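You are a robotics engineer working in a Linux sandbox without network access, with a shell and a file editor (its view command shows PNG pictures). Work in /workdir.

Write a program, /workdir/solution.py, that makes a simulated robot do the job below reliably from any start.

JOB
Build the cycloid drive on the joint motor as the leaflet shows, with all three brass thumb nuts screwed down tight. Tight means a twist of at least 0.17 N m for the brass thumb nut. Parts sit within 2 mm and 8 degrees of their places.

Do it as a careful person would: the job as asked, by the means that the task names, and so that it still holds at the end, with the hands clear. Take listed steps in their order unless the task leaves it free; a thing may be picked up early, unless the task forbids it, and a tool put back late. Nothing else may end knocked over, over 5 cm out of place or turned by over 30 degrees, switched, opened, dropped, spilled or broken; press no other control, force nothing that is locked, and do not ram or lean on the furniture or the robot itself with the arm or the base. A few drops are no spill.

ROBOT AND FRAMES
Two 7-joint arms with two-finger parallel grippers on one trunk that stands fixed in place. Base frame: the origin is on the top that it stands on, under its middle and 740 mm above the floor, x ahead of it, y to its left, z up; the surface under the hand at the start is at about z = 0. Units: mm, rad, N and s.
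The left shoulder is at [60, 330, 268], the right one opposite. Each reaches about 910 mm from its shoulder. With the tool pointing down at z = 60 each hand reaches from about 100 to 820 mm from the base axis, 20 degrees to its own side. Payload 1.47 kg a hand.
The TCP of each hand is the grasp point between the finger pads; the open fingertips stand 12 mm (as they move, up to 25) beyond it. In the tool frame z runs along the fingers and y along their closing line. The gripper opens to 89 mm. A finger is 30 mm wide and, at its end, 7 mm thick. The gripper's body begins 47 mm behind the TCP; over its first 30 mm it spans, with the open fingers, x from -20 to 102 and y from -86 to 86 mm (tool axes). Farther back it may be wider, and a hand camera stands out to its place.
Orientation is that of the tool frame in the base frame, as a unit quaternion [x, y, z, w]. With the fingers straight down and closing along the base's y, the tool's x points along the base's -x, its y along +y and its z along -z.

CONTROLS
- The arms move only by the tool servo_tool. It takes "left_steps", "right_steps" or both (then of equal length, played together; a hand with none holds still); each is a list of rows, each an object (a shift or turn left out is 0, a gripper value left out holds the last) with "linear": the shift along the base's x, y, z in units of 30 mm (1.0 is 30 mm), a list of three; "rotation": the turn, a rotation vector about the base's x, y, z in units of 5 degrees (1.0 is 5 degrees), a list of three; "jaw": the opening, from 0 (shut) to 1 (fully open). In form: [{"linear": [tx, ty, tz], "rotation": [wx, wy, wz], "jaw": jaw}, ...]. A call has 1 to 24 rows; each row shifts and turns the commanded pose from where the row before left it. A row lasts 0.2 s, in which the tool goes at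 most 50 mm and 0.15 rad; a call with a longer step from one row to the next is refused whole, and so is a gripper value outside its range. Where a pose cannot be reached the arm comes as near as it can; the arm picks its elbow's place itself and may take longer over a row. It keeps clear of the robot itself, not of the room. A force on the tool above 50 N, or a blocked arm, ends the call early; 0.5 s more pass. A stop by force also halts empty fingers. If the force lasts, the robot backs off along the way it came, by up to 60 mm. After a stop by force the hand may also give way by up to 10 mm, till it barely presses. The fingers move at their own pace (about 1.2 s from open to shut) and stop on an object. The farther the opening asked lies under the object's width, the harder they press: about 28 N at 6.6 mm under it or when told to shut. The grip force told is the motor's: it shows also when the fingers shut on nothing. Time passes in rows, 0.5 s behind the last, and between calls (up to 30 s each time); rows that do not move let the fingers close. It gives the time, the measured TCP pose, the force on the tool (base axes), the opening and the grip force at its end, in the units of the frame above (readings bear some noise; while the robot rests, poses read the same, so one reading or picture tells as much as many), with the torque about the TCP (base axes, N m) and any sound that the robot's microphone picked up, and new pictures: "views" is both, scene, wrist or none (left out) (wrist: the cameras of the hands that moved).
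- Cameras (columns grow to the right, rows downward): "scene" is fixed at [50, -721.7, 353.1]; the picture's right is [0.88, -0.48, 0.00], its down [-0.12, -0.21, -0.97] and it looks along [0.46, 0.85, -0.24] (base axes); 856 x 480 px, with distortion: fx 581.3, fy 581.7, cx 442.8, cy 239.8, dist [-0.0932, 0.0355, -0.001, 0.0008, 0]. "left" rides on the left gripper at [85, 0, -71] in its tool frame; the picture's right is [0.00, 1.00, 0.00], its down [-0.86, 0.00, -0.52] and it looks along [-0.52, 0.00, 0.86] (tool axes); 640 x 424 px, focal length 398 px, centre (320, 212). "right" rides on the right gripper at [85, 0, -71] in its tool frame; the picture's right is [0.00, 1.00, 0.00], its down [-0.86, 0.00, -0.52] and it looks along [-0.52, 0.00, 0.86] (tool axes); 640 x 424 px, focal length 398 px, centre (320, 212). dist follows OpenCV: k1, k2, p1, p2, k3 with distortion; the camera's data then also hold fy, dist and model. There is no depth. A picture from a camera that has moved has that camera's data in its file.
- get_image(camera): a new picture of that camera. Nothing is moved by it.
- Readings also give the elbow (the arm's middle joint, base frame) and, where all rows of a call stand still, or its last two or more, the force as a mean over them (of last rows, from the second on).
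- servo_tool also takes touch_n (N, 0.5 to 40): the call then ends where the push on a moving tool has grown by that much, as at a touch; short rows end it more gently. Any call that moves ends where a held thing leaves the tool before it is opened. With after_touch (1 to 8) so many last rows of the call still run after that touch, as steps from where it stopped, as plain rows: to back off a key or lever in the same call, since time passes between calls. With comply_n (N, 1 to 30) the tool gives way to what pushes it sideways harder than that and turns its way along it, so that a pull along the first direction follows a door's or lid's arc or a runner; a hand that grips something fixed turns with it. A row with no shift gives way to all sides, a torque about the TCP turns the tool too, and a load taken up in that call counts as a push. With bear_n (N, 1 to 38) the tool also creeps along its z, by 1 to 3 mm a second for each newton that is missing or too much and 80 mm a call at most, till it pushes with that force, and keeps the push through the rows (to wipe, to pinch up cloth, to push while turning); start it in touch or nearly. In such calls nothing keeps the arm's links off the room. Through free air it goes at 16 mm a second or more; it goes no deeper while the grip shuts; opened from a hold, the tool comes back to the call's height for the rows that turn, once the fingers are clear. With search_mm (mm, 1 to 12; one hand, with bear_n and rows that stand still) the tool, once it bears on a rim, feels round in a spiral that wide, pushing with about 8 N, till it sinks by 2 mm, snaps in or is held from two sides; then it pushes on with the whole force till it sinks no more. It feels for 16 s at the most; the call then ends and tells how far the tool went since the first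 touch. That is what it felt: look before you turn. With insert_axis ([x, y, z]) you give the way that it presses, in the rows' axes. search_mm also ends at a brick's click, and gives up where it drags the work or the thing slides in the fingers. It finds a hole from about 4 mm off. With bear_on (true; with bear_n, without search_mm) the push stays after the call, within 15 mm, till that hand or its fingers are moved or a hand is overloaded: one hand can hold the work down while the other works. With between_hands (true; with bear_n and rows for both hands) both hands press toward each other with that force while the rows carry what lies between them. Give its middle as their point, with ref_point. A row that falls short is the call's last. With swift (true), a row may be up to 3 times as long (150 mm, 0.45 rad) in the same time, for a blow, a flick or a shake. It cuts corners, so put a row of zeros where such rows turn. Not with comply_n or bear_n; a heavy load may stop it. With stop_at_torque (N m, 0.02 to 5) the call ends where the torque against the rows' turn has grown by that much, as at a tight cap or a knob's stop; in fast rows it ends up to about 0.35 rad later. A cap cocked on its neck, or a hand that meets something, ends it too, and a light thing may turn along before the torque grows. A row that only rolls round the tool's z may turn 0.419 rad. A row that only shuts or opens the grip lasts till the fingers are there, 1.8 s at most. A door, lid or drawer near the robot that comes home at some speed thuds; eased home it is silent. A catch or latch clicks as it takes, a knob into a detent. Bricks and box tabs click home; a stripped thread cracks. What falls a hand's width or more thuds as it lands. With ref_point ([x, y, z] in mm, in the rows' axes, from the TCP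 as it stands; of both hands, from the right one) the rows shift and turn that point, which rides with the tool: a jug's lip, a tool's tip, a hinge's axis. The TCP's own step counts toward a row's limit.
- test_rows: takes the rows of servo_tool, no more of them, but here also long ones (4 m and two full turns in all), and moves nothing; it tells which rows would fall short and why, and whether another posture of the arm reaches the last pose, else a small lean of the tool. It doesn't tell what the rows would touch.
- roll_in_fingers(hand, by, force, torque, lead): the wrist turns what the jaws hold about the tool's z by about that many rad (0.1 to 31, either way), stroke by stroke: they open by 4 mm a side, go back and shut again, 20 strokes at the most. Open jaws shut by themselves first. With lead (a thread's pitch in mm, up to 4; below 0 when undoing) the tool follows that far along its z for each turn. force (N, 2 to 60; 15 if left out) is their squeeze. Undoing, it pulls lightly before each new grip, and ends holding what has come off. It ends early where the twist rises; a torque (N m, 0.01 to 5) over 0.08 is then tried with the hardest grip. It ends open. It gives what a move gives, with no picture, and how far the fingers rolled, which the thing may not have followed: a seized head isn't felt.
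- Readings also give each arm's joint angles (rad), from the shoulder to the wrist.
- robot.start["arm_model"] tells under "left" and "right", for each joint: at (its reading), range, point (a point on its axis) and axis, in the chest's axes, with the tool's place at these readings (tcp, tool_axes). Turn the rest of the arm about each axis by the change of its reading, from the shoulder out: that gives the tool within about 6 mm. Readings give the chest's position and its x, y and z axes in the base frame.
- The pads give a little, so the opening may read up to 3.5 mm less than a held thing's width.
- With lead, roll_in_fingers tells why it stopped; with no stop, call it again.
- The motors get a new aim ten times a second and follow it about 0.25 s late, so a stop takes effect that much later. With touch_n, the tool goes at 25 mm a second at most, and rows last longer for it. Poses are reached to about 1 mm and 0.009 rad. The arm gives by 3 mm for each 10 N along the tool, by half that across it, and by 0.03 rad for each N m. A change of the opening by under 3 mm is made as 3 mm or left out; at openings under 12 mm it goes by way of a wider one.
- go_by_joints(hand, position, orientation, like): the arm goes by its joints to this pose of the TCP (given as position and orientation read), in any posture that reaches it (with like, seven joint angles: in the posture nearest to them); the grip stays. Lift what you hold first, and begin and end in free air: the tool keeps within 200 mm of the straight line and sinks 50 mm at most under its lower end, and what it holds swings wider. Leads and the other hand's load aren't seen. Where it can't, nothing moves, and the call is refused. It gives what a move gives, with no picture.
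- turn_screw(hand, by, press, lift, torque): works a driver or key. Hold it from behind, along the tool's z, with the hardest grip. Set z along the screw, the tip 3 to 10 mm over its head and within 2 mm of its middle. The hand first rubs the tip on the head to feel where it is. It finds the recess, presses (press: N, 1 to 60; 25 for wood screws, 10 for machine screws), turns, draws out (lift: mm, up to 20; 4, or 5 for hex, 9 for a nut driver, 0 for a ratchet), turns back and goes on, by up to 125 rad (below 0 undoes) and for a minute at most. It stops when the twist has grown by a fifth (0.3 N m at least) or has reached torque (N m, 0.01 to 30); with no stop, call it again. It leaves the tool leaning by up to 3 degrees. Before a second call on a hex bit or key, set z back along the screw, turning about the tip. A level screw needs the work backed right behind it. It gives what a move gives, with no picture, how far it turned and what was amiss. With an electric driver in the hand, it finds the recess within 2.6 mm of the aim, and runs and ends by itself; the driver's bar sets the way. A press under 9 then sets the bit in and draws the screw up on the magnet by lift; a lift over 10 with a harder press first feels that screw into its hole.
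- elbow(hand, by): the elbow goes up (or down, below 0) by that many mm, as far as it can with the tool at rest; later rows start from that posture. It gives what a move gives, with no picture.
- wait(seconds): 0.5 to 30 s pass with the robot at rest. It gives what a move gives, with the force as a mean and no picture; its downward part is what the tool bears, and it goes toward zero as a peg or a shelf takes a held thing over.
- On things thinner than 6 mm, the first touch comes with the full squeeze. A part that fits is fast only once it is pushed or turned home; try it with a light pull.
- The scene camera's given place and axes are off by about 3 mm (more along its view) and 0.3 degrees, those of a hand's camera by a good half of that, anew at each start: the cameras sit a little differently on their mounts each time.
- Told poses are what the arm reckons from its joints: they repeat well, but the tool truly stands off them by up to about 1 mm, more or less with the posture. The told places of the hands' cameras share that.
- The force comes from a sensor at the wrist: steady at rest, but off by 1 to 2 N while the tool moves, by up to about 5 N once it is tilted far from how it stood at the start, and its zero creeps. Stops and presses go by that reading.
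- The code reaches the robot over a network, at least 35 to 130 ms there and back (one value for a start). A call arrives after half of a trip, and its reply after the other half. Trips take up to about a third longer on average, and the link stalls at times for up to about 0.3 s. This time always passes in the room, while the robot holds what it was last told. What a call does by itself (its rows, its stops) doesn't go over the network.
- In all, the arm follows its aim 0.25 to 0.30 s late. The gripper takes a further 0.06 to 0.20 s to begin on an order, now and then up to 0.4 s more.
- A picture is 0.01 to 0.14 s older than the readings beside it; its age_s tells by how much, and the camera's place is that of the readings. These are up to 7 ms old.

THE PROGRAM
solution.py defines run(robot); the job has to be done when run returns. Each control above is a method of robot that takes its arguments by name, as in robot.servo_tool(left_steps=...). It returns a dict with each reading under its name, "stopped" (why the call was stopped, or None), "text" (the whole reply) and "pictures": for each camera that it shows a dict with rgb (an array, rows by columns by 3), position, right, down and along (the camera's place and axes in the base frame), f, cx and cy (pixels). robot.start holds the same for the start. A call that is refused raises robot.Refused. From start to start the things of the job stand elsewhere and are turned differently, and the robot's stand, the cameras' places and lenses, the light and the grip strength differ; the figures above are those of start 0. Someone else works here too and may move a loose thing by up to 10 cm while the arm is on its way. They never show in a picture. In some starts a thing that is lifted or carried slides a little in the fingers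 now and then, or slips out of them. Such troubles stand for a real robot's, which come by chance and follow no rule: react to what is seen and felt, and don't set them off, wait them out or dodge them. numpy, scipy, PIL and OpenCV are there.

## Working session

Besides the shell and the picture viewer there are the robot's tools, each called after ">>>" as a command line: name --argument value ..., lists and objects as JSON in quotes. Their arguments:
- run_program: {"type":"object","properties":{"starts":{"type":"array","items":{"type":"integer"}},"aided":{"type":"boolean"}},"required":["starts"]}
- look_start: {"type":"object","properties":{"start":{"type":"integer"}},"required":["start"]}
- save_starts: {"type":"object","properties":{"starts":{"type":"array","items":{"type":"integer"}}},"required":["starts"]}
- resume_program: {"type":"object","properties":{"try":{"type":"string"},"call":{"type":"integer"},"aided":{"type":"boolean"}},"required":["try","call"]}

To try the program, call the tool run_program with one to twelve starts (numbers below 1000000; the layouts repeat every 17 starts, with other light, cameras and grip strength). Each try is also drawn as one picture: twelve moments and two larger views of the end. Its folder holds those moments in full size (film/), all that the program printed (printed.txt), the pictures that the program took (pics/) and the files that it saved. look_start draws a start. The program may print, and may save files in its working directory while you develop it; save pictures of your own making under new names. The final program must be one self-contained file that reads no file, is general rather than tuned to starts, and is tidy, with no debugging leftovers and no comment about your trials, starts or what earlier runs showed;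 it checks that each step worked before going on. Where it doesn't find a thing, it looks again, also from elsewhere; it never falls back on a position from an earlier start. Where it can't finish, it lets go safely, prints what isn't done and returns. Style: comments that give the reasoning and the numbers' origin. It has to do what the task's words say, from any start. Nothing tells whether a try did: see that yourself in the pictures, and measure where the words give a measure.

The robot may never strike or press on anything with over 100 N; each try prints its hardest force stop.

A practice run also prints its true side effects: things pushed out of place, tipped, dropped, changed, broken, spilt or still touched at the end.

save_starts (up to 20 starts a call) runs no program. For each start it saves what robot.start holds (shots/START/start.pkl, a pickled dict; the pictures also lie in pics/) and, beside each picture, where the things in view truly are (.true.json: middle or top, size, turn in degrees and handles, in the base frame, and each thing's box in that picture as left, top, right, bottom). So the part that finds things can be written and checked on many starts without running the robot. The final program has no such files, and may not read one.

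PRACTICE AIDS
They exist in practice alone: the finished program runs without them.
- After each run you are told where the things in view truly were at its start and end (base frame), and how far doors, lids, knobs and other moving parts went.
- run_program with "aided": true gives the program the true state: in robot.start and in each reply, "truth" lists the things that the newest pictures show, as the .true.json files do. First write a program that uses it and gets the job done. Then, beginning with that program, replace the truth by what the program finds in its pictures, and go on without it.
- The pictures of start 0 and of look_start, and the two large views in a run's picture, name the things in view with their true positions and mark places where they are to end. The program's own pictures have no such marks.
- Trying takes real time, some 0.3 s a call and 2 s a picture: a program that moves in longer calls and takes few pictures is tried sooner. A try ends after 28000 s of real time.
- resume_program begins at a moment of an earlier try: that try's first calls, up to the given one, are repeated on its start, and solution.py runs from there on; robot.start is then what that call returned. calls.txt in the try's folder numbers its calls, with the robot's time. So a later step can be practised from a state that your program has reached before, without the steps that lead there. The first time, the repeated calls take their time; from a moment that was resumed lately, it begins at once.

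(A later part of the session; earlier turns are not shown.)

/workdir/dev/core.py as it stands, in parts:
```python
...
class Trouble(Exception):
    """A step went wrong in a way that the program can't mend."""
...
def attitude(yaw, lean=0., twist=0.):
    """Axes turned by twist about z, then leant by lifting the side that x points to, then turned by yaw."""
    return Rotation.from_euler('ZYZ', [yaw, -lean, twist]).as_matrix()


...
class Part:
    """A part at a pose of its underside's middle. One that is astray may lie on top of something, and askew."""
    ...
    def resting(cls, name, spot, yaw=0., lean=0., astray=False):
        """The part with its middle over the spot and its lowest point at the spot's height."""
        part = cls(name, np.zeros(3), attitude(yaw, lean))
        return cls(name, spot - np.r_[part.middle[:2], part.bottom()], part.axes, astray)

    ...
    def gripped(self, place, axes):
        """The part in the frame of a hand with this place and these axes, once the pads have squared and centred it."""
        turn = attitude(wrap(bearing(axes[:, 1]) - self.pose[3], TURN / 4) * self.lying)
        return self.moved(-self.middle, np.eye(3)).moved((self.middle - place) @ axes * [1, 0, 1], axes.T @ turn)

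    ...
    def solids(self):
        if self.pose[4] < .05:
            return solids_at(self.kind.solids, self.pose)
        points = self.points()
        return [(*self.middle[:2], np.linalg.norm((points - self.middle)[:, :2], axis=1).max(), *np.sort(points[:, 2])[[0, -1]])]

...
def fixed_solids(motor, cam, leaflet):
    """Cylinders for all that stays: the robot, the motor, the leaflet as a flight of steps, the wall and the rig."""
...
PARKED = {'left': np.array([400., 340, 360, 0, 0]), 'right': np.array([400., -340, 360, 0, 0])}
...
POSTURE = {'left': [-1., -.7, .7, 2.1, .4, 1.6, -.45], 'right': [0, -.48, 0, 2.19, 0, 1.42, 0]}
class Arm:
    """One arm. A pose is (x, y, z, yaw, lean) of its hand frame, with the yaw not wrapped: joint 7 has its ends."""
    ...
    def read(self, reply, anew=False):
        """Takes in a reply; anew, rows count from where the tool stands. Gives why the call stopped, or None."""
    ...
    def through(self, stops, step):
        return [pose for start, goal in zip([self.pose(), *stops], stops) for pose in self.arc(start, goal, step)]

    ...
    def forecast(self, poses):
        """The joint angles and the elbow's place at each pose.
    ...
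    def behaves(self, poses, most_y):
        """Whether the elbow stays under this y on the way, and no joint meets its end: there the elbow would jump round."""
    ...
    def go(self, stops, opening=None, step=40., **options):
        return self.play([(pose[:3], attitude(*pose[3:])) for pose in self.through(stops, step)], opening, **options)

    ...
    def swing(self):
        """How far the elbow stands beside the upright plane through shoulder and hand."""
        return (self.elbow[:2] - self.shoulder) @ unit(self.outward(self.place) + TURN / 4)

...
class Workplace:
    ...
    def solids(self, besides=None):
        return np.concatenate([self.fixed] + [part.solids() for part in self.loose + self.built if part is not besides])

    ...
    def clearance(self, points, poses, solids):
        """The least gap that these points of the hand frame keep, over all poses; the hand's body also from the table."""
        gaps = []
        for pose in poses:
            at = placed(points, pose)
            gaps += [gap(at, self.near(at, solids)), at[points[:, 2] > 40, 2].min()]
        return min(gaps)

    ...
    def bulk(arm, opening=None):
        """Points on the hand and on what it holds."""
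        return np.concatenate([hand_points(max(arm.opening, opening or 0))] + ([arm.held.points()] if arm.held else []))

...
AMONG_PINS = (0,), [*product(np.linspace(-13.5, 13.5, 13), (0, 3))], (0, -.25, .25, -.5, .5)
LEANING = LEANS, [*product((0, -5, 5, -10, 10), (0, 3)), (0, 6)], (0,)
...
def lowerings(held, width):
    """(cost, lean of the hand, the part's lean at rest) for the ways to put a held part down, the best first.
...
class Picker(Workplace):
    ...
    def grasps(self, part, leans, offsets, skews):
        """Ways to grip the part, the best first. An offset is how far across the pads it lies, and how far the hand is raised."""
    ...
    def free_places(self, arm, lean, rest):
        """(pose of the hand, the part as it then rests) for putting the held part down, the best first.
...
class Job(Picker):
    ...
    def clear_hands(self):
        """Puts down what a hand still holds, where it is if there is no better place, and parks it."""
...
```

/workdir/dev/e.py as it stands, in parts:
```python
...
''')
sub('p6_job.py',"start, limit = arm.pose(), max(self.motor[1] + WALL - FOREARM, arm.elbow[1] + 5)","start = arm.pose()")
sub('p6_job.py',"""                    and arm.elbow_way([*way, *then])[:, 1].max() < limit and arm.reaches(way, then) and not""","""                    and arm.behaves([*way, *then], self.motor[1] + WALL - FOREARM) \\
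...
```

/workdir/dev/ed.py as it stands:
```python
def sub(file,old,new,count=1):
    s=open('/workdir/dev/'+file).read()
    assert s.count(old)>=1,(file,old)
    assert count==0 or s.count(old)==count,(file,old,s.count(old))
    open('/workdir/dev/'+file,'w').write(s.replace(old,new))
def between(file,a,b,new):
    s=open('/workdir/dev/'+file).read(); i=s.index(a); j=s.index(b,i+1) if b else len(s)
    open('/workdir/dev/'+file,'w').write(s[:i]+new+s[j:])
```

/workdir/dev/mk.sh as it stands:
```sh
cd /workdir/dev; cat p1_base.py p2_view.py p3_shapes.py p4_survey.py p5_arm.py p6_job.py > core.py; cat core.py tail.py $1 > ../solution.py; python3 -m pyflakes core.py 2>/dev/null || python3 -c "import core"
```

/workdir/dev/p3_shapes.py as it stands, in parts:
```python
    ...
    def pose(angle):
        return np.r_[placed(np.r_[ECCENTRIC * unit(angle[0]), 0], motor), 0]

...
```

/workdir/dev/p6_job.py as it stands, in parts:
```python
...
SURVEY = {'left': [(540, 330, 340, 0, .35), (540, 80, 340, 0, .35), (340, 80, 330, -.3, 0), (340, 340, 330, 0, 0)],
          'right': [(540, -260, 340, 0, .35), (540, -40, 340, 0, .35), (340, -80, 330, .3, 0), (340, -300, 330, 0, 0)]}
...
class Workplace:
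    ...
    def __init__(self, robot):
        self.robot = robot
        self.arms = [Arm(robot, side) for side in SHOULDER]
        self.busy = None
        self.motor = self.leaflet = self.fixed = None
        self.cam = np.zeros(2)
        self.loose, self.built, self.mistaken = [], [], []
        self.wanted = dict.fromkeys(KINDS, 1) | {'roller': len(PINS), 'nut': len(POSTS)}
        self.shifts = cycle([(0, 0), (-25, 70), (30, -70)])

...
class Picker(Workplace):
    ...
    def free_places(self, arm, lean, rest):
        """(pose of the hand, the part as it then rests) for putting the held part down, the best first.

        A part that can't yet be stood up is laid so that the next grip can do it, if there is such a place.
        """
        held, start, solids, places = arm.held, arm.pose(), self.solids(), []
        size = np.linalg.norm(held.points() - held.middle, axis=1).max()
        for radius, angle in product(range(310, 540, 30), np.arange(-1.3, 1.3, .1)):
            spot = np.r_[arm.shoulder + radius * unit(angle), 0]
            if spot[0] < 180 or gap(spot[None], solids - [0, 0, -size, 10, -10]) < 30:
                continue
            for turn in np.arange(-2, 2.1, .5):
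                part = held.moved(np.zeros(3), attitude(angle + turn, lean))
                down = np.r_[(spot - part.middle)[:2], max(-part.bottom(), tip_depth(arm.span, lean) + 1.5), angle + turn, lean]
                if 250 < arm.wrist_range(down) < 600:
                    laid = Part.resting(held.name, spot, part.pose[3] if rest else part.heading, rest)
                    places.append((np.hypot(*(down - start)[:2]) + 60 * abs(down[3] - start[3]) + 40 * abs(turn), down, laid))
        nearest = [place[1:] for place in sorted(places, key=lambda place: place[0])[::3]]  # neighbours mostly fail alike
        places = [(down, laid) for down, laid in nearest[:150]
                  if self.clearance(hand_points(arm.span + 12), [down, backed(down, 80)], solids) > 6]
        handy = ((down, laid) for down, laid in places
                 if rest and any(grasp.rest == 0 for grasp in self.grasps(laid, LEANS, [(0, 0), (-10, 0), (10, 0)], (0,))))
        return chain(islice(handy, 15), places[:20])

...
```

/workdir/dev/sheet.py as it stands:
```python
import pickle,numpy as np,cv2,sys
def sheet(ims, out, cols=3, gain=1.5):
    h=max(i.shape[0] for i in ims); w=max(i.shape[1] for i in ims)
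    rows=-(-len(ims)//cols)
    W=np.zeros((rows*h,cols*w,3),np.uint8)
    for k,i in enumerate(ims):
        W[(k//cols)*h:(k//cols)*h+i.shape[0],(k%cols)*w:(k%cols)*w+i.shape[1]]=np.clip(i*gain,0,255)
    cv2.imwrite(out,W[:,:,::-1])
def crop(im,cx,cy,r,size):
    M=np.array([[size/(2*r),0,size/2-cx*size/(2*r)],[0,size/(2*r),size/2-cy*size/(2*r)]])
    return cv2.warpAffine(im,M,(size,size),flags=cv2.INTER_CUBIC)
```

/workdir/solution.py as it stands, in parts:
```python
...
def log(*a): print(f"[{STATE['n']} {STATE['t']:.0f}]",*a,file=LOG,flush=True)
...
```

```bash
cd /workdir/dev; cat > t_sv.py <<'E'
from dv import *
S=pickle.load(open('/workdir/shots/7/start.pkl','rb'))
class R: start=S
a=Arm(R,'left')
def at(pose,q):
    a.joints=np.array(q,float)
    for _ in range(3): j,e=list(a.forecast([pose]*3))[-1]; a.joints=j
    a.place=pose[:3]; a.axes=attitude(*pose[3:]); a.yaw=pose[3]; a.aim=a.place,a.axes; a.elbow=e
for dq in (-.25,-.1,0,.1,.25,.5):
  for shift in [(0,0),(-25,70),(30,-70),(-25,-50),(-40,-30),(-30,-70)]:
    at(PARKED['left'],np.array(POSTURE['left'])+dq*np.array([1,0,-1,0,0,0,0])); s0=a.swing()
    way=a.through([np.array(p)+np.r_[shift,0,0,0] for p in SURVEY['left']]+[PARKED['left']],40)
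    f=list(a.forecast(way)); print(f'{s0:.0f}',shift,'max y',max(e[1] for _,e in f).round(),'min|j2|',min(abs(j[1]) for j,_ in f).round(2),end=' | ')
  print()
E
python3 t_sv.py; grep -n "go_by_joints" ../runs/039_start53/log.txt | sed -n '5,8p' | cut -c1-80
```

```text
-166 (0, 0) max y 204.0 min|j2| 0.6 | -166 (-25, 70) max y 202.0 min|j2| 0.56 | -166 (30, -70) max y 206.0 min|j2| 0.61 | -166 (-25, -50) max y 207.0 min|j2| 0.61 | -166 (-40, -30) max y 208.0 min|j2| 0.61 | -166 (-30, -70) max y 207.0 min|j2| 0.61 | 
-154 (0, 0) max y 216.0 min|j2| 0.54 | -154 (-25, 70) max y 214.0 min|j2| 0.52 | -154 (30, -70) max y 221.0 min|j2| 0.52 | -154 (-25, -50) max y 219.0 min|j2| 0.58 | -154 (-40, -30) max y 220.0 min|j2| 0.58 | -154 (-30, -70) max y 220.0 min|j2| 0.58 | 
-142 (0, 0) max y 227.0 min|j2| 0.49 | -142 (-25, 70) max y 223.0 min|j2| 0.48 | -142 (30, -70) max y 234.0 min|j2| 0.45 | -142 (-25, -50) max y 230.0 min|j2| 0.56 | -142 (-40, -30) max y 230.0 min|j2| 0.56 | -142 (-30, -70) max y 231.0 min|j2| 0.56 | 
-130 (0, 0) max y 239.0 min|j2| 0.44 | -130 (-25, 70) max y 234.0 min|j2| 0.45 | -130 (30, -70) max y 249.0 min|j2| 0.29 | -130 (-25, -50) max y 242.0 min|j2| 0.54 | -130 (-40, -30) max y 241.0 min|j2| 0.54 | -130 (-30, -70) max y 243.0 min|j2| 0.54 | 
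-109 (0, 0) max y 255.0 min|j2| 0.31 | -109 (-25, 70) max y 252.0 min|j2| 0.41 | -109 (30, -70) max y 538.0 min|j2| 0.01 | -109 (-25, -50) max y 259.0 min|j2| 0.45 | -109 (-40, -30) max y 257.0 min|j2| 0.51 | -109 (-30, -70) max y 260.0 min|j2| 0.47 | 
-74 (0, 0) max y 294.0 min|j2| 0.07 | -74 (-25, 70) max y 279.0 min|j2| 0.35 | -74 (30, -70) max y 322.0 min|j2| 0.02 | -74 (-25, -50) max y 291.0 min|j2| 0.04 | -74 (-40, -30) max y 280.0 min|j2| 0.27 | -74 (-30, -70) max y 580.0 min|j2| 0.03 | 
9:[71 107]    go_by_joints right {} [399.9, -340.7, 359.7] [-0.4, -0.1, -0.1] 0.
57:[124 174]    go_by_joints right {} [400.2, -340.1, 360.1] [-0.6, 0.1, 0.1] 36
70:[181 257]    go_by_joints right {} [400.9, -339.8, 359.4] [-0.6, -0.1, 0.1] 2
71:[182 258]    go_by_joints left {} [400.0, 339.5, 360.0] [0.2, 0.4, -0.4] 0.0 
```

```bash
cd /workdir/dev; python3 - <<'E'
from ed import *
sub('p6_job.py',"cycle([(0, 0), (-25, 70), (30, -70)])","cycle([(0, 0), (-25, 70), (-25, -50)])")
E
cat exp_rollers.py
```

```text
# practice only: lets parts go on the way, to exercise the recovery
RNG=np.random.default_rng(int(time.time()*1000)%2**32)
_carry=Job.carry; _play=Arm.play; ARMED={'on':False,'due':False,'surveys':0}
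def carry(self,arm,seat):
    ARMED['on']=ARMED['due']; ARMED['due']=False
    try: return _carry(self,arm,seat)
    finally: ARMED['on']=False
def play(self,frames,opening=None,**o):
    if not(ARMED['on'] and self.held): return _play(self,frames,opening,**o)
    ARMED['on']=False; name=self.held.name; self.held=None
    d=np.cumsum(np.linalg.norm(np.diff([self.place]+[f[0] for f in frames],axis=0),axis=1)); k=min(int(np.searchsorted(d,RNG.uniform(.15,1)*min(300,d[-1]))),len(frames)-1)
    if k>1: _play(self,frames[:k-1])
    _play(self,frames[max(k-1,0):k+1],opening=self.span+8); log('DROPPED',name,self.place); self.aim=self.place,self.axes
    raise Missed
Job.carry=carry; Arm.play=play
_survey=Job.survey
def survey(self):
    ARMED['surveys']+=1
    if ARMED['surveys']>4: raise Trouble('GAVE UP')
    _survey(self)
Job.survey=survey
_build=Job.build
def build(self,name,at,yaw=0.):
    if name not in TESTED: raise Trouble('end of test')
    ARMED.update(due=True,surveys=0)
    try: return _build(self,name,at,yaw)
    except Trouble as e:
        log('BUILD False',name,e); self.wanted[name]-=1
Job.build=build
TESTED=['roller']
```

```bash
cd /workdir/dev; cat > exp_stress2.py <<'E'
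# practice only: lets parts go on the way, to exercise the recovery
import os
RNG=np.random.default_rng(int.from_bytes(os.urandom(4),'little')^(int(time.time()*1000)%2**32))
MODE='rollers' if RNG.random()<.3 else 'late'; log('BUILT False mode',MODE)
_carry=Job.carry; _play=Arm.play; ARMED={'on':False,'due':False,'surveys':0}
def carry(self,arm,seat):
    ARMED['on']=ARMED['due']; ARMED['due']=False; ARMED['job']=self
    try: return _carry(self,arm,seat)
    finally: ARMED['on']=False
def play(self,frames,opening=None,**o):
    if not(ARMED['on'] and self.held): return _play(self,frames,opening,**o)
    ARMED['on']=False; held=self.held; name=held.name; pts=Job.bulk(self); self.held=None; job=ARMED['job']
    d=np.cumsum(np.linalg.norm(np.diff([self.place]+[f[0] for f in frames],axis=0),axis=1)); k=min(int(np.searchsorted(d,RNG.uniform(*((.5,1) if MODE=='rollers' else (.05,.7)))*min(280,d[-1]))),len(frames)-1)
    if k>1: _play(self,frames[:k-1])
    lean=0
    if name=='hub' or name=='nut' and RNG.random()<.7:
        p=self.pose(); goal=p+[0,0,25,0,.85 if name=='hub' else RNG.uniform(.8,1.15)]
        if job.clearance(pts,[goal,(p+goal)/2],job.solids())>5 and self.behaves(self.through([goal],20),STATE['most']): self.go([goal]); lean=1
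    _play(self,[self.aim] if lean else frames[max(k-1,0):k+1],opening=self.span+14); log('DROPPED',name,self.place,lean); self.aim=self.place,self.axes
    if lean: self.go([p+[0,0,60,0,0]])
    raise Missed
Job.carry=carry; Arm.play=play
_survey=Job.survey
def survey(self):
    ARMED['surveys']+=1
    if ARMED['surveys']>3: raise Trouble('GAVE UP')
    _survey(self)
Job.survey=survey
_build=Job.build; SKIP=set()
def build(self,name,at,yaw=0.):
    if MODE=='rollers' and name!='roller' or STATE['t']>1500: raise Trouble('end of test')
    if MODE=='late' and name=='roller' or name in SKIP: return
    ARMED.update(due=name in('roller','hub','nut'),surveys=0)
    try: r=_build(self,name,at,yaw); log('BUILT False',name); return r
    except Trouble as e:
        log('FAILED False',name,e); self.wanted[name]-=1; self.clear_hands(); self.loose=[p for p in self.loose if p.name!=name or name in('nut','roller')]
        if name=='hub': SKIP.add('large bearing')
        elif name not in('nut','roller'): raise
Job.build=build
def screw_down(self,arm):
    arm.held=None; arm.read(self.robot.roll_in_fingers(hand=arm.side,by=6,force=15,torque=.25,lead=1),anew=True); return True
Job.screw_down=screw_down
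_sits=Job.sits
def sits(self,arm,seat):
    if seat.name=='nut': seat=Part('nut',np.r_[seat.place[:2],81.5],seat.axes)
    return _sits(self,arm,seat)
Job.sits=sits
E
sh mk.sh exp_stress2.py; python3 -m pyflakes ../solution.py | head -5; python3 - <<'E'
# offline dry run of set_aside's planning
import pickle,numpy as np,time
from core import *
S=pickle.load(open('/workdir/shots/0/start.pkl','rb'))
class R: start=S
j=Job(R); j.motor=np.array([335.,30,0,0]); j.leaflet=np.array([560.,0,0,0]); j.fixed=fixed_solids(j.motor,0,j.leaflet)
a=j.arms[1]
for name,lean in (('hub',2.05),('nut',np.pi),('nut',np.pi/2),('roller',np.pi/2),('hub',np.pi)):
  p=Part.resting(name,np.r_[330,-180,0],1.,lean)
  for ch in (AMONG_PINS,LEANING):
    g=j.grasps(p,*ch)[0]; a.aim=g.pose[:3],attitude(*g.pose[3:]); a.yaw=g.pose[3]; a.held=p.gripped(*a.aim); a.span=g.width
    c,l,r=lowerings(a.held,a.span)[0]; t=time.time(); pl=j.free_places(a,l,r); f=next(pl); t1=time.time()-t
    print(name,round(lean,2),'grip',g.pose.round(2),g.width,'lower',l,round(r,2),'n',1+len(list(pl)),f[0].round(1),round(t1,1))
E
```

```text
hub 2.05 grip [ 338.39 -166.93   43.25    0.5     0.  ] 54 lower 0 2.05 n 35 [ 344.  -174.8   43.3    0.5    0. ] 0.7
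hub 2.05 grip [ 332.1  -176.73   39.     -2.14   -0.7 ] 54 lower 1.15 0 n 20 [ 369.5 -216.7   30.9   -0.7    1.2] 0.4
nut 3.14 grip [ 330.   -180.     27.3     0.52    0.  ] 23.5 lower 0 3.14 n 20 [ 332.1 -181.4   27.3    0.5    0. ] 325.1
nut 3.14 grip [ 321.27 -171.27   28.38   -0.79    1.  ] 23.5 lower -0.45 1.57 n 35 [ 329.  -171.6   30.6   -0.9   -0.4] 1.3
nut 1.57 grip [ 329.52 -186.73   32.85   -1.64    0.  ] 23.5 lower 1.15 0 n 20 [ 372.2 -218.9   25.4   -0.7    1.2] 0.7
nut 1.57 grip [ 327.3  -184.21   32.85   -2.14    0.  ] 23.5 lower 1.15 0 n 20 [ 367.7 -251.6   25.4   -1.8    1.2] 0.7
roller 1.57 grip [ 337.9  -175.69   28.1     0.5     0.  ] 14 lower 1.15 0 n 20 [ 387.9 -177.1   26.1   -0.6    1.2] 0.7
roller 1.57 grip [ 335.4  -171.59   28.1     1.      0.  ] 14 lower 1.15 0 n 20 [ 344.2 -190.5   27.     2.5    1.2] 0.7
hub 3.14 grip [ 330.   -180.     49.58    0.52    0.  ] 54 lower 1.15 2.05 n 31 [ 343.7 -171.7   33.     2.6    1.2] 0.7
hub 3.14 grip [ 3.3463e+02 -1.7733e+02  4.8770e+01  5.2000e-01 -3.0000e-01] 54 lower 0.75 2.05 n 35 [ 341.4 -165.5   39.3    1.6    0.8] 0.7
python3.13: No module named pyflakes
```

```bash
cd /workdir/dev; python3 - <<'E'
from ed import *
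sub('p6_job.py',"if rest and any(grasp.rest == 0 for","if rest and any(grasp.rest < rest for")
sub('p6_job.py',"A part that can't yet be stood up is laid so that the next grip can do it, if there is such a place.","A part that can't yet be stood up is laid so that the next grip can turn it further, if there is such a place.")
E
sh mk.sh exp_stress2.py; python3 -c "
import ast;ast.parse(open('../solution.py').read())"
```

```text
(no output)
```

>>> run_program --starts '[59,60,61,62,63,64,65,66,67,68,69,70]' --aided true

```text
start 59: the program ran to its end; ended at 1699 s after 1009 calls; force stops 0; side effects: none; picture: runs/040_start59/film.png
truly, at the start (base frame, mm): bronze roller middle [362.0, 112.0, 7.0], turned -8.0 degrees; bronze roller middle [179.0, 27.0, 7.0], turned -47.0 degrees; bronze roller middle [219.0, 186.0, 7.0], turned -169.0 degrees; bronze roller middle [278.0, 171.0, 7.0], turned 146.0 degrees; bronze roller middle [191.0, -46.0, 7.0], turned 39.0 degrees; bronze roller middle [212.0, -7.0, 7.0], turned 81.0 degrees; bronze roller middle [418.0, 314.0, 7.0], turned -123.0 degrees; bronze roller middle [318.0, 129.0, 7.0], turned 51.0 degrees; small bearing middle [480.0, -165.0, 7.0], turned -70.0 degrees; large bearing middle [235.0, -295.0, 5.0], turned 107.0 degrees; lobed disc middle [494.0, -40.0, 9.0], turned -179.0 degrees; output hub middle [123.0, -213.0, 25.0], turned 66.0 degrees; three-armed cover middle [398.0, -293.0, 9.0], turned -36.0 degrees; brass thumb nut middle [377.0, -136.0, 7.0], turned -143.0 degrees; brass thumb nut middle [190.0, 268.0, 7.0], turned 32.0 degrees; brass thumb nut middle [306.0, 225.0, 7.0], turned 3.0 degrees
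truly, at the end (base frame, mm): bronze roller middle [375.0, -20.0, 53.0], turned 15.0 degrees; bronze roller middle [417.0, 252.0, 7.0], turned 88.0 degrees; bronze roller middle [297.0, 52.0, 13.0], turned 171.0 degrees; bronze roller middle [335.0, 20.0, 53.0], turned 131.0 degrees; bronze roller middle [574.0, -329.0, 7.0], turned 165.0 degrees; bronze roller middle [196.0, -608.0, 7.0], turned -171.0 degrees; bronze roller middle [418.0, 314.0, 7.0], turned -123.0 degrees; bronze roller middle [363.0, 8.0, 53.0], turned 51.0 degrees; small bearing middle [480.0, -165.0, 7.0], turned -70.0 degrees; large bearing middle [235.0, -295.0, 5.0], turned 107.0 degrees; lobed disc middle [494.0, -40.0, 9.0], turned -179.0 degrees; output hub middle [123.0, -213.0, 25.0], turned 66.0 degrees; three-armed cover middle [398.0, -293.0, 9.0], turned -36.0 degrees; brass thumb nut middle [377.0, -136.0, 7.0], turned -143.0 degrees; brass thumb nut middle [190.0, 268.0, 7.0], turned 32.0 degrees; brass thumb nut middle [306.0, 225.0, 7.0], turned 3.0 degrees
Not finished: end of test. Still to be put on: {'roller': 4, 'small bearing': 1, 'disc': 1, 'hub': 1, 'large bearing': 1, 'cover': 1, 'nut': 3}

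start 60: the program ran to its end; ended at 1540 s after 1036 calls; force stops 0; side effects: none; picture: runs/040_start60/film.png
truly, at the start (base frame, mm): bronze roller middle [286.0, -186.0, 7.0], turned -135.0 degrees; bronze roller middle [183.0, 246.0, 7.0], turned 90.0 degrees; bronze roller middle [283.0, 81.0, 7.0], turned 161.0 degrees; bronze roller middle [436.0, 47.0, 7.0], turned -27.0 degrees; bronze roller middle [522.0, -46.0, 7.0], turned 87.0 degrees; bronze roller middle [149.0, 240.0, 7.0], turned -121.0 degrees; bronze roller middle [233.0, 250.0, 7.0], turned -108.0 degrees; bronze roller middle [299.0, 304.0, 7.0], turned -176.0 degrees; large bearing middle [215.0, -81.0, 5.0], turned -64.0 degrees; lobed disc middle [158.0, 38.0, 9.0], turned -93.0 degrees; output hub middle [147.0, -242.0, 25.0], turned 176.0 degrees; three-armed cover middle [421.0, -328.0, 9.0], turned -85.0 degrees; brass thumb nut middle [380.0, 209.0, 7.0], turned 148.0 degrees; brass thumb nut middle [514.0, 38.0, 7.0], turned -135.0 degrees; brass thumb nut middle [460.0, -91.0, 7.0], turned -94.0 degrees; cycloid drive leaflet middle [648.0, 37.0, 133.0], turned -90.0 degrees
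truly, at the end (base frame, mm): bronze roller middle [375.0, -70.0, 53.0], turned -166.0 degrees; bronze roller middle [348.0, -57.0, 53.0], turned 8.0 degrees; bronze roller middle [364.0, -42.0, 53.0], turned 152.0 degrees; bronze roller middle [307.0, -42.0, 53.0], turned -149.0 degrees; bronze roller middle [335.0, -30.0, 53.0], turned -39.0 degrees; bronze roller middle [306.0, -98.0, 53.0], turned -150.0 degrees; bronze roller middle [295.0, -70.0, 53.0], turned -119.0 degrees; bronze roller middle [335.0, -110.0, 53.0], turned -67.0 degrees; small bearing middle [326.0, -372.0, 7.0], turned 36.0 degrees; large bearing middle [215.0, -81.0, 5.0], turned -64.0 degrees; lobed disc middle [158.0, 38.0, 9.0], turned -93.0 degrees; output hub middle [147.0, -242.0, 25.0], turned 176.0 degrees; three-armed cover middle [421.0, -328.0, 9.0], turned -85.0 degrees; brass thumb nut middle [380.0, 209.0, 7.0], turned 148.0 degrees; brass thumb nut middle [514.0, 38.0, 7.0], turned -135.0 degrees; brass thumb nut middle [460.0, -91.0, 7.0], turned -94.0 degrees
Not finished: end of test. Still to be put on: {'roller': 1, 'small bearing': 1, 'disc': 1, 'hub': 1, 'large bearing': 1, 'cover': 1, 'nut': 3}

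start 61: the program ran to its end; ended at 1380 s after 926 calls; force stops 0; side effects: none; picture: runs/040_start61/film.png
truly, at the start (base frame, mm): bronze roller middle [290.0, 248.0, 7.0], turned 171.0 degrees; bronze roller middle [388.0, 290.0, 7.0], turned -88.0 degrees; bronze roller middle [335.0, 341.0, 7.0], turned 146.0 degrees; bronze roller middle [328.0, 465.0, 7.0], turned 103.0 degrees; bronze roller middle [176.0, 21.0, 7.0], turned 165.0 degrees; bronze roller middle [288.0, 315.0, 7.0], turned -143.0 degrees; bronze roller middle [266.0, 200.0, 7.0], turned 15.0 degrees; small bearing middle [230.0, 232.0, 7.0], turned -3.0 degrees; large bearing middle [163.0, -91.0, 5.0], turned -59.0 degrees; lobed disc middle [86.0, -200.0, 9.0], turned -9.0 degrees; output hub middle [439.0, 23.0, 25.0], turned -67.0 degrees; three-armed cover middle [340.0, -151.0, 9.0], turned 34.0 degrees; brass thumb nut middle [457.0, 123.0, 7.0], turned 66.0 degrees; brass thumb nut middle [161.0, 95.0, 7.0], turned -116.0 degrees; brass thumb nut middle [271.0, 372.0, 7.0], turned 150.0 degrees; cycloid drive leaflet middle [609.0, 98.0, 133.0], turned -93.0 degrees
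truly, at the end (base frame, mm): bronze roller middle [313.0, 108.0, 53.0], turned 149.0 degrees; bronze roller middle [285.0, 120.0, 53.0], turned 171.0 degrees; bronze roller middle [245.0, 80.0, 53.0], turned 101.0 degrees; bronze roller middle [313.0, 52.0, 53.0], turned -174.0 degrees; bronze roller middle [325.0, 80.0, 53.0], turned -150.0 degrees; bronze roller middle [257.0, 108.0, 53.0], turned 69.0 degrees; bronze roller middle [257.0, 52.0, 53.0], turned -151.0 degrees; bronze roller middle [285.0, 40.0, 53.0], turned -82.0 degrees; small bearing middle [230.0, 232.0, 7.0], turned -3.0 degrees; large bearing middle [163.0, -91.0, 5.0], turned -59.0 degrees; lobed disc middle [86.0, -200.0, 9.0], turned -9.0 degrees; output hub middle [439.0, 23.0, 25.0], turned -67.0 degrees; three-armed cover middle [340.0, -151.0, 9.0], turned 34.0 degrees; brass thumb nut middle [457.0, 123.0, 7.0], turned 66.0 degrees; brass thumb nut middle [161.0, 95.0, 7.0], turned -116.0 degrees; brass thumb nut middle [271.0, 372.0, 7.0], turned 150.0 degrees
Not finished: end of test. Still to be put on: {'small bearing': 1, 'disc': 1, 'hub': 1, 'large bearing': 1, 'cover': 1, 'nut': 3}

start 62: the program ran to its end; ended at 1533 s after 959 calls; force stops 0; side effects: none; picture: runs/040_start62/film.png
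truly, at the start (base frame, mm): bronze roller middle [364.0, 208.0, 7.0], turned -11.0 degrees; bronze roller middle [210.0, 3.0, 7.0], turned -70.0 degrees; bronze roller middle [453.0, 75.0, 7.0], turned 84.0 degrees; bronze roller middle [164.0, 288.0, 7.0], turned 116.0 degrees; bronze roller middle [388.0, -135.0, 7.0], turned -157.0 degrees; bronze roller middle [433.0, 153.0, 7.0], turned 140.0 degrees; bronze roller middle [272.0, 277.0, 7.0], turned -14.0 degrees; bronze roller middle [405.0, 203.0, 7.0], turned 24.0 degrees; small bearing middle [146.0, 20.0, 7.0], turned 179.0 degrees; large bearing middle [167.0, -57.0, 5.0], turned 150.0 degrees; lobed disc middle [295.0, -185.0, 9.0], turned 78.0 degrees; output hub middle [157.0, -245.0, 25.0], turned 108.0 degrees; three-armed cover middle [546.0, -267.0, 9.0], turned 19.0 degrees; brass thumb nut middle [351.0, 130.0, 7.0], turned -42.0 degrees; brass thumb nut middle [403.0, 303.0, 7.0], turned -98.0 degrees; brass thumb nut middle [427.0, 256.0, 7.0], turned -38.0 degrees
truly, at the end (base frame, mm): 
Not finished: end of test. Still to be put on: {'roller': 3, 'small bearing': 1, 'disc': 1, 'hub': 1, 'large bearing': 1, 'cover': 1, 'nut': 3}

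start 63: the program ran to its end; ended at 1410 s after 936 calls; force stops 0; side effects: none; picture: runs/040_start63/film.png
truly, at the start (base frame, mm): bronze roller middle [417.0, 260.0, 7.0], turned -24.0 degrees; bronze roller middle [312.0, 120.0, 7.0], turned -155.0 degrees; bronze roller middle [267.0, 91.0, 7.0], turned -158.0 degrees; bronze roller middle [495.0, 372.0, 7.0], turned 143.0 degrees; bronze roller middle [444.0, -99.0, 7.0], turned 76.0 degrees; bronze roller middle [162.0, 182.0, 7.0], turned -133.0 degrees; bronze roller middle [351.0, 426.0, 7.0], turned 135.0 degrees; small bearing middle [86.0, -27.0, 7.0], turned 41.0 degrees; large bearing middle [169.0, 24.0, 5.0], turned 65.0 degrees; lobed disc middle [443.0, 32.0, 9.0], turned -87.0 degrees; output hub middle [160.0, -224.0, 25.0], turned 165.0 degrees; three-armed cover middle [336.0, -223.0, 9.0], turned 84.0 degrees; brass thumb nut middle [350.0, 248.0, 7.0], turned 38.0 degrees; brass thumb nut middle [371.0, 151.0, 7.0], turned 80.0 degrees; brass thumb nut middle [251.0, 242.0, 7.0], turned -25.0 degrees; cycloid drive leaflet middle [619.0, -7.0, 133.0], turned -89.0 degrees
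truly, at the end (base frame, mm): bronze roller middle [417.0, 260.0, 7.0], turned -24.0 degrees; bronze roller middle [317.0, 126.0, 7.0], turned -146.0 degrees; bronze roller middle [267.0, 91.0, 7.0], turned -158.0 degrees; bronze roller middle [495.0, 372.0, 7.0], turned 143.0 degrees; bronze roller middle [209.0, 362.0, 7.0], turned 113.0 degrees; bronze roller middle [444.0, -99.0, 7.0], turned 76.0 degrees; bronze roller middle [162.0, 182.0, 7.0], turned -133.0 degrees; bronze roller middle [351.0, 426.0, 7.0], turned 135.0 degrees; large bearing middle [285.0, -20.0, 74.0], turned -18.0 degrees; lobed disc middle [285.0, -22.0, 55.0], turned -90.0 degrees; output hub middle [285.0, -20.0, 73.0], turned 167.0 degrees; three-armed cover middle [278.0, -34.0, 80.0], turned 150.0 degrees; brass thumb nut middle [253.0, 35.0, 88.0], turned 8.0 degrees; brass thumb nut middle [348.0, -20.0, 88.0], turned 44.0 degrees; brass thumb nut middle [740.0, 345.0, 5.0], turned 86.0 degrees
The drive is built and its three nuts are tight.

start 64: the program ran to its end; ended at 1107 s after 699 calls; force stops 0; side effects: none; picture: runs/040_start64/film.png
truly, at the start (base frame, mm): bronze roller middle [229.0, 239.0, 7.0], turned 33.0 degrees; bronze roller middle [405.0, -196.0, 7.0], turned -73.0 degrees; bronze roller middle [397.0, 27.0, 7.0], turned -38.0 degrees; bronze roller middle [442.0, 121.0, 7.0], turned 74.0 degrees; bronze roller middle [226.0, -145.0, 7.0], turned 162.0 degrees; bronze roller middle [305.0, 168.0, 7.0], turned -155.0 degrees; bronze roller middle [345.0, 205.0, 7.0], turned 18.0 degrees; bronze roller middle [125.0, 135.0, 7.0], turned 129.0 degrees; small bearing middle [152.0, 3.0, 7.0], turned -133.0 degrees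; large bearing middle [253.0, 50.0, 5.0], turned -134.0 degrees; lobed disc middle [487.0, -63.0, 9.0], turned 62.0 degrees; output hub middle [495.0, -291.0, 25.0], turned -57.0 degrees; three-armed cover middle [286.0, -241.0, 9.0], turned -175.0 degrees; brass thumb nut middle [157.0, 58.0, 7.0], turned 35.0 degrees; brass thumb nut middle [299.0, 227.0, 7.0], turned 91.0 degrees; brass thumb nut middle [447.0, 304.0, 7.0], turned 85.0 degrees
truly, at the end (base frame, mm): bronze roller middle [229.0, 239.0, 7.0], turned 33.0 degrees; bronze roller middle [405.0, -196.0, 7.0], turned -73.0 degrees; bronze roller middle [397.0, 27.0, 7.0], turned -38.0 degrees; bronze roller middle [442.0, 121.0, 7.0], turned 74.0 degrees; bronze roller middle [226.0, -145.0, 7.0], turned 162.0 degrees; bronze roller middle [308.0, 176.0, 7.0], turned -163.0 degrees; bronze roller middle [345.0, 205.0, 7.0], turned 18.0 degrees; bronze roller middle [125.0, 135.0, 7.0], turned 129.0 degrees; large bearing middle [335.0, -70.0, 74.0], turned -164.0 degrees; lobed disc middle [335.0, -74.0, 55.0], turned 64.0 degrees; output hub middle [335.0, -70.0, 73.0], turned -91.0 degrees; three-armed cover middle [327.0, -83.0, 80.0], turned 150.0 degrees; brass thumb nut middle [398.0, -70.0, 88.0], turned 16.0 degrees; brass thumb nut middle [303.0, -16.0, 88.0], turned 157.0 degrees; brass thumb nut middle [303.0, -125.0, 88.0], turned -89.0 degrees
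The drive is built and its three nuts are tight.

start 65: the program ran to its end; ended at 748 s after 473 calls; force stops 0; side effects: none; picture: runs/040_start65/film.png
truly, at the start (base frame, mm): bronze roller middle [480.0, 116.0, 7.0], turned -147.0 degrees; bronze roller middle [128.0, 241.0, 7.0], turned 34.0 degrees; bronze roller middle [150.0, -46.0, 7.0], turned -59.0 degrees; bronze roller middle [249.0, 259.0, 7.0], turned 40.0 degrees; bronze roller middle [177.0, 237.0, 7.0], turned 52.0 degrees; bronze roller middle [201.0, -127.0, 7.0], turned -84.0 degrees; bronze roller middle [203.0, 84.0, 7.0], turned 100.0 degrees; bronze roller middle [363.0, 223.0, 7.0], turned 51.0 degrees; small bearing middle [167.0, 10.0, 7.0], turned 27.0 degrees; large bearing middle [188.0, -345.0, 5.0], turned 75.0 degrees; lobed disc middle [83.0, -140.0, 9.0], turned -91.0 degrees; output hub middle [350.0, -266.0, 25.0], turned -111.0 degrees; three-armed cover middle [414.0, -64.0, 9.0], turned 61.0 degrees; brass thumb nut middle [385.0, 89.0, 7.0], turned -84.0 degrees; brass thumb nut middle [318.0, 262.0, 7.0], turned 69.0 degrees; brass thumb nut middle [242.0, 132.0, 7.0], turned -153.0 degrees
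truly, at the end (base frame, mm): bronze roller middle [480.0, 116.0, 7.0], turned -147.0 degrees; bronze roller middle [128.0, 241.0, 7.0], turned 34.0 degrees; bronze roller middle [150.0, -46.0, 7.0], turned -59.0 degrees; bronze roller middle [249.0, 259.0, 7.0], turned 40.0 degrees; bronze roller middle [177.0, 237.0, 7.0], turned 52.0 degrees; bronze roller middle [201.0, -127.0, 7.0], turned -84.0 degrees; bronze roller middle [203.0, 84.0, 7.0], turned 100.0 degrees; bronze roller middle [363.0, 223.0, 7.0], turned 51.0 degrees; large bearing middle [285.0, -70.0, 74.0], turned 120.0 degrees; lobed disc middle [284.0, -71.0, 55.0], turned -90.0 degrees; output hub middle [285.0, -70.0, 73.0], turned -142.0 degrees; three-armed cover middle [278.0, -57.0, 80.0], turned 30.0 degrees; brass thumb nut middle [348.0, -70.0, 88.0], turned -89.0 degrees; brass thumb nut middle [318.0, 262.0, 7.0], turned 69.0 degrees; brass thumb nut middle [245.0, 15.0, 10.0], turned -51.0 degrees; cycloid drive leaflet middle [616.0, -135.0, 133.0], turned -88.0 degrees
Not finished: row 1 steps farther than a row can; nothing moved. Still to be put on: {'roller': 8, 'nut': 2}

start 66: the program ran to its end; ended at 1390 s after 833 calls; force stops 0; side effects: none; picture: runs/040_start66/film.png
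truly, at the start (base frame, mm): bronze roller middle [164.0, 229.0, 7.0], turned 7.0 degrees; bronze roller middle [440.0, 46.0, 7.0], turned 155.0 degrees; bronze roller middle [562.0, 344.0, 7.0], turned 116.0 degrees; bronze roller middle [437.0, 408.0, 7.0], turned -35.0 degrees; bronze roller middle [344.0, 260.0, 7.0], turned 118.0 degrees; bronze roller middle [441.0, 110.0, 7.0], turned -166.0 degrees; bronze roller middle [394.0, 248.0, 7.0], turned -65.0 degrees; bronze roller middle [277.0, 483.0, 7.0], turned -99.0 degrees; small bearing middle [478.0, -8.0, 7.0], turned 13.0 degrees; large bearing middle [377.0, -107.0, 5.0], turned -30.0 degrees; lobed disc middle [212.0, -53.0, 9.0], turned 162.0 degrees; output hub middle [284.0, -158.0, 25.0], turned -24.0 degrees; three-armed cover middle [455.0, -243.0, 9.0], turned 159.0 degrees; brass thumb nut middle [295.0, 276.0, 7.0], turned -165.0 degrees; brass thumb nut middle [384.0, 424.0, 7.0], turned -76.0 degrees; brass thumb nut middle [266.0, 424.0, 7.0], turned 41.0 degrees
truly, at the end (base frame, mm): bronze roller middle [164.0, 229.0, 7.0], turned 7.0 degrees; bronze roller middle [440.0, 46.0, 7.0], turned 155.0 degrees; bronze roller middle [562.0, 344.0, 7.0], turned 116.0 degrees; bronze roller middle [437.0, 408.0, 7.0], turned -35.0 degrees; bronze roller middle [344.0, 260.0, 7.0], turned 118.0 degrees; bronze roller middle [441.0, 110.0, 7.0], turned -166.0 degrees; bronze roller middle [394.0, 248.0, 7.0], turned -65.0 degrees; large bearing middle [335.0, 80.0, 74.0], turned -8.0 degrees; lobed disc middle [336.0, 77.0, 55.0], turned 168.0 degrees; output hub middle [335.0, 80.0, 73.0], turned 167.0 degrees; three-armed cover middle [327.0, 67.0, 80.0], turned 150.0 degrees; brass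 thumb nut middle [304.0, 25.0, 88.0], turned 31.0 degrees; brass thumb nut middle [398.0, 80.0, 88.0], turned -112.0 degrees; brass thumb nut middle [304.0, 134.0, 88.0], turned -6.0 degrees; cycloid drive leaflet middle [636.0, 82.0, 133.0], turned -96.0 degrees
The drive is built and its three nuts are tight.

start 67: the program ran to its end; ended at 1461 s after 872 calls; force stops 0; side effects: none; picture: runs/040_start67/film.png
truly, at the start (base frame, mm): bronze roller middle [409.0, 46.0, 7.0], turned 67.0 degrees; bronze roller middle [246.0, 265.0, 7.0], turned 33.0 degrees; bronze roller middle [365.0, 129.0, 7.0], turned 121.0 degrees; bronze roller middle [400.0, 123.0, 7.0], turned -152.0 degrees; bronze roller middle [293.0, 108.0, 7.0], turned 3.0 degrees; bronze roller middle [373.0, 53.0, 7.0], turned 10.0 degrees; bronze roller middle [201.0, 16.0, 7.0], turned 90.0 degrees; bronze roller middle [520.0, 43.0, 7.0], turned -154.0 degrees; small bearing middle [206.0, -135.0, 7.0], turned -44.0 degrees; large bearing middle [179.0, -239.0, 5.0], turned 169.0 degrees; lobed disc middle [329.0, -267.0, 9.0], turned -43.0 degrees; output hub middle [508.0, -76.0, 25.0], turned -37.0 degrees; three-armed cover middle [476.0, -285.0, 9.0], turned -98.0 degrees; brass thumb nut middle [148.0, -39.0, 7.0], turned -5.0 degrees; brass thumb nut middle [341.0, 211.0, 7.0], turned 142.0 degrees; brass thumb nut middle [421.0, 242.0, 7.0], turned 160.0 degrees
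truly, at the end (base frame, mm): bronze roller middle [246.0, 265.0, 7.0], turned 33.0 degrees; bronze roller middle [365.0, 128.0, 7.0], turned 121.0 degrees; bronze roller middle [293.0, 108.0, 7.0], turned 3.0 degrees; bronze roller middle [201.0, 16.0, 7.0], turned 90.0 degrees; bronze roller middle [520.0, 42.0, 7.0], turned -153.0 degrees; large bearing middle [179.0, -239.0, 5.0], turned 169.0 degrees; lobed disc middle [334.0, -73.0, 55.0], turned -38.0 degrees; output hub middle [553.0, 94.0, 22.0], turned 163.0 degrees; three-armed cover middle [350.0, -70.0, 80.0], turned -90.0 degrees; brass thumb nut middle [398.0, -70.0, 88.0], turned 132.0 degrees; brass thumb nut middle [303.0, -16.0, 88.0], turned 21.0 degrees
The drive is built and its three nuts are tight.

start 68: the program ran to its end; ended at 1558 s after 982 calls; force stops 0; side effects: none; picture: runs/040_start68/film.png
truly, at the start (base frame, mm): bronze roller middle [397.0, 255.0, 7.0], turned -110.0 degrees; bronze roller middle [221.0, 187.0, 7.0], turned 35.0 degrees; bronze roller middle [553.0, 264.0, 7.0], turned 132.0 degrees; bronze roller middle [392.0, 136.0, 7.0], turned -126.0 degrees; bronze roller middle [360.0, 454.0, 7.0], turned 80.0 degrees; bronze roller middle [363.0, 354.0, 7.0], turned -90.0 degrees; bronze roller middle [425.0, 188.0, 7.0], turned -5.0 degrees; small bearing middle [266.0, -175.0, 7.0], turned 74.0 degrees; large bearing middle [488.0, 16.0, 5.0], turned -72.0 degrees; lobed disc middle [332.0, -166.0, 9.0], turned -86.0 degrees; output hub middle [174.0, -219.0, 25.0], turned 143.0 degrees; three-armed cover middle [471.0, -170.0, 9.0], turned -89.0 degrees; brass thumb nut middle [198.0, -113.0, 7.0], turned 128.0 degrees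; brass thumb nut middle [421.0, 373.0, 7.0], turned -65.0 degrees; brass thumb nut middle [262.0, 131.0, 7.0], turned -130.0 degrees; cycloid drive leaflet middle [657.0, -69.0, 133.0], turned -88.0 degrees
truly, at the end (base frame, mm): bronze roller middle [397.0, 255.0, 7.0], turned -110.0 degrees; bronze roller middle [221.0, 187.0, 7.0], turned 35.0 degrees; bronze roller middle [553.0, 264.0, 7.0], turned 132.0 degrees; bronze roller middle [360.0, 454.0, 7.0], turned 80.0 degrees; bronze roller middle [363.0, 354.0, 7.0], turned -90.0 degrees; bronze roller middle [425.0, 188.0, 7.0], turned -5.0 degrees; large bearing middle [335.0, 30.0, 74.0], turned -125.0 degrees; lobed disc middle [335.0, 29.0, 55.0], turned -90.0 degrees; output hub middle [335.0, 30.0, 73.0], turned 167.0 degrees; three-armed cover middle [351.0, 30.0, 80.0], turned -89.0 degrees; brass thumb nut middle [238.0, 638.0, 8.0], turned 93.0 degrees; brass thumb nut middle [304.0, 84.0, 88.0], turned -72.0 degrees; brass thumb nut middle [398.0, 30.0, 88.0], turned 159.0 degrees
The drive is built and its three nuts are tight.

start 69: the program ran to its end; ended at 1433 s after 876 calls; force stops 0; side effects: none; picture: runs/040_start69/film.png
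truly, at the start (base frame, mm): bronze roller middle [448.0, 132.0, 7.0], turned -132.0 degrees; bronze roller middle [381.0, 278.0, 7.0], turned -77.0 degrees; bronze roller middle [196.0, 221.0, 7.0], turned -14.0 degrees; bronze roller middle [323.0, 224.0, 7.0], turned -44.0 degrees; bronze roller middle [523.0, 52.0, 7.0], turned -118.0 degrees; bronze roller middle [491.0, -8.0, 7.0], turned -136.0 degrees; bronze roller middle [278.0, 272.0, 7.0], turned 82.0 degrees; bronze roller middle [470.0, 45.0, 7.0], turned 144.0 degrees; small bearing middle [141.0, 55.0, 7.0], turned -31.0 degrees; large bearing middle [136.0, -182.0, 5.0], turned 144.0 degrees; lobed disc middle [347.0, -124.0, 9.0], turned -70.0 degrees; output hub middle [331.0, -236.0, 25.0], turned 86.0 degrees; three-armed cover middle [474.0, -185.0, 9.0], turned -94.0 degrees; brass thumb nut middle [277.0, 149.0, 7.0], turned -88.0 degrees; brass thumb nut middle [315.0, 415.0, 7.0], turned 179.0 degrees; brass thumb nut middle [208.0, 93.0, 7.0], turned -30.0 degrees
truly, at the end (base frame, mm): bronze roller middle [448.0, 132.0, 7.0], turned -132.0 degrees; bronze roller middle [381.0, 278.0, 7.0], turned -77.0 degrees; bronze roller middle [196.0, 221.0, 7.0], turned -14.0 degrees; bronze roller middle [323.0, 224.0, 7.0], turned -44.0 degrees; bronze roller middle [523.0, 52.0, 7.0], turned -118.0 degrees; bronze roller middle [491.0, -8.0, 7.0], turned -136.0 degrees; bronze roller middle [278.0, 272.0, 7.0], turned 82.0 degrees; bronze roller middle [470.0, 45.0, 7.0], turned 144.0 degrees; large bearing middle [335.0, 30.0, 74.0], turned 115.0 degrees; lobed disc middle [334.0, 28.0, 55.0], turned -39.0 degrees; output hub middle [335.0, 30.0, 73.0], turned 115.0 degrees; three-armed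 cover middle [350.0, 30.0, 80.0], turned -90.0 degrees; brass thumb nut middle [315.0, 93.0, 13.0], turned 133.0 degrees; brass thumb nut middle [304.0, 84.0, 88.0], turned 138.0 degrees; brass thumb nut middle [398.0, 30.0, 88.0], turned 1.0 degrees
The drive is built and its three nuts are tight.

start 70: the program ran to its end; ended at 1440 s after 1003 calls; force stops 0; side effects: none; picture: runs/040_start70/film.png
truly, at the start (base frame, mm): bronze roller middle [523.0, 314.0, 7.0], turned -16.0 degrees; bronze roller middle [448.0, 249.0, 7.0], turned 36.0 degrees; bronze roller middle [379.0, 285.0, 7.0], turned -81.0 degrees; bronze roller middle [397.0, 169.0, 7.0], turned 62.0 degrees; bronze roller middle [289.0, 376.0, 7.0], turned 168.0 degrees; bronze roller middle [224.0, 348.0, 7.0], turned -162.0 degrees; bronze roller middle [415.0, 384.0, 7.0], turned 131.0 degrees; bronze roller middle [487.0, 314.0, 7.0], turned 155.0 degrees; small bearing middle [142.0, -224.0, 7.0], turned 144.0 degrees; large bearing middle [297.0, -312.0, 5.0], turned 156.0 degrees; lobed disc middle [480.0, 131.0, 9.0], turned 68.0 degrees; output hub middle [174.0, -156.0, 25.0], turned 163.0 degrees; three-armed cover middle [435.0, -174.0, 9.0], turned -19.0 degrees; brass thumb nut middle [456.0, 47.0, 7.0], turned -60.0 degrees; brass thumb nut middle [220.0, 113.0, 7.0], turned 155.0 degrees; brass thumb nut middle [347.0, 469.0, 7.0], turned -142.0 degrees
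truly, at the end (base frame, mm): bronze roller middle [295.0, 30.0, 53.0], turned -143.0 degrees; bronze roller middle [375.0, 30.0, 53.0], turned 43.0 degrees; bronze roller middle [364.0, 58.0, 53.0], turned 164.0 degrees; bronze roller middle [363.0, 1.0, 53.0], turned -163.0 degrees; bronze roller middle [306.0, 1.0, 53.0], turned 79.0 degrees; bronze roller middle [307.0, 58.0, 53.0], turned 44.0 degrees; bronze roller middle [335.0, -10.0, 53.0], turned 103.0 degrees; bronze roller middle [335.0, 70.0, 53.0], turned -61.0 degrees; small bearing middle [142.0, -224.0, 7.0], turned 144.0 degrees; large bearing middle [297.0, -312.0, 5.0], turned 156.0 degrees; lobed disc middle [480.0, 131.0, 9.0], turned 69.0 degrees; output hub middle [174.0, -156.0, 25.0], turned 163.0 degrees; three-armed cover middle [435.0, -174.0, 9.0], turned -19.0 degrees; brass thumb nut middle [456.0, 47.0, 7.0], turned -60.0 degrees; brass thumb nut middle [220.0, 113.0, 7.0], turned 155.0 degrees
Not finished: end of test. Still to be put on: {'small bearing': 1, 'disc': 1, 'hub': 1, 'large bearing': 1, 'cover': 1, 'nut': 3}
```

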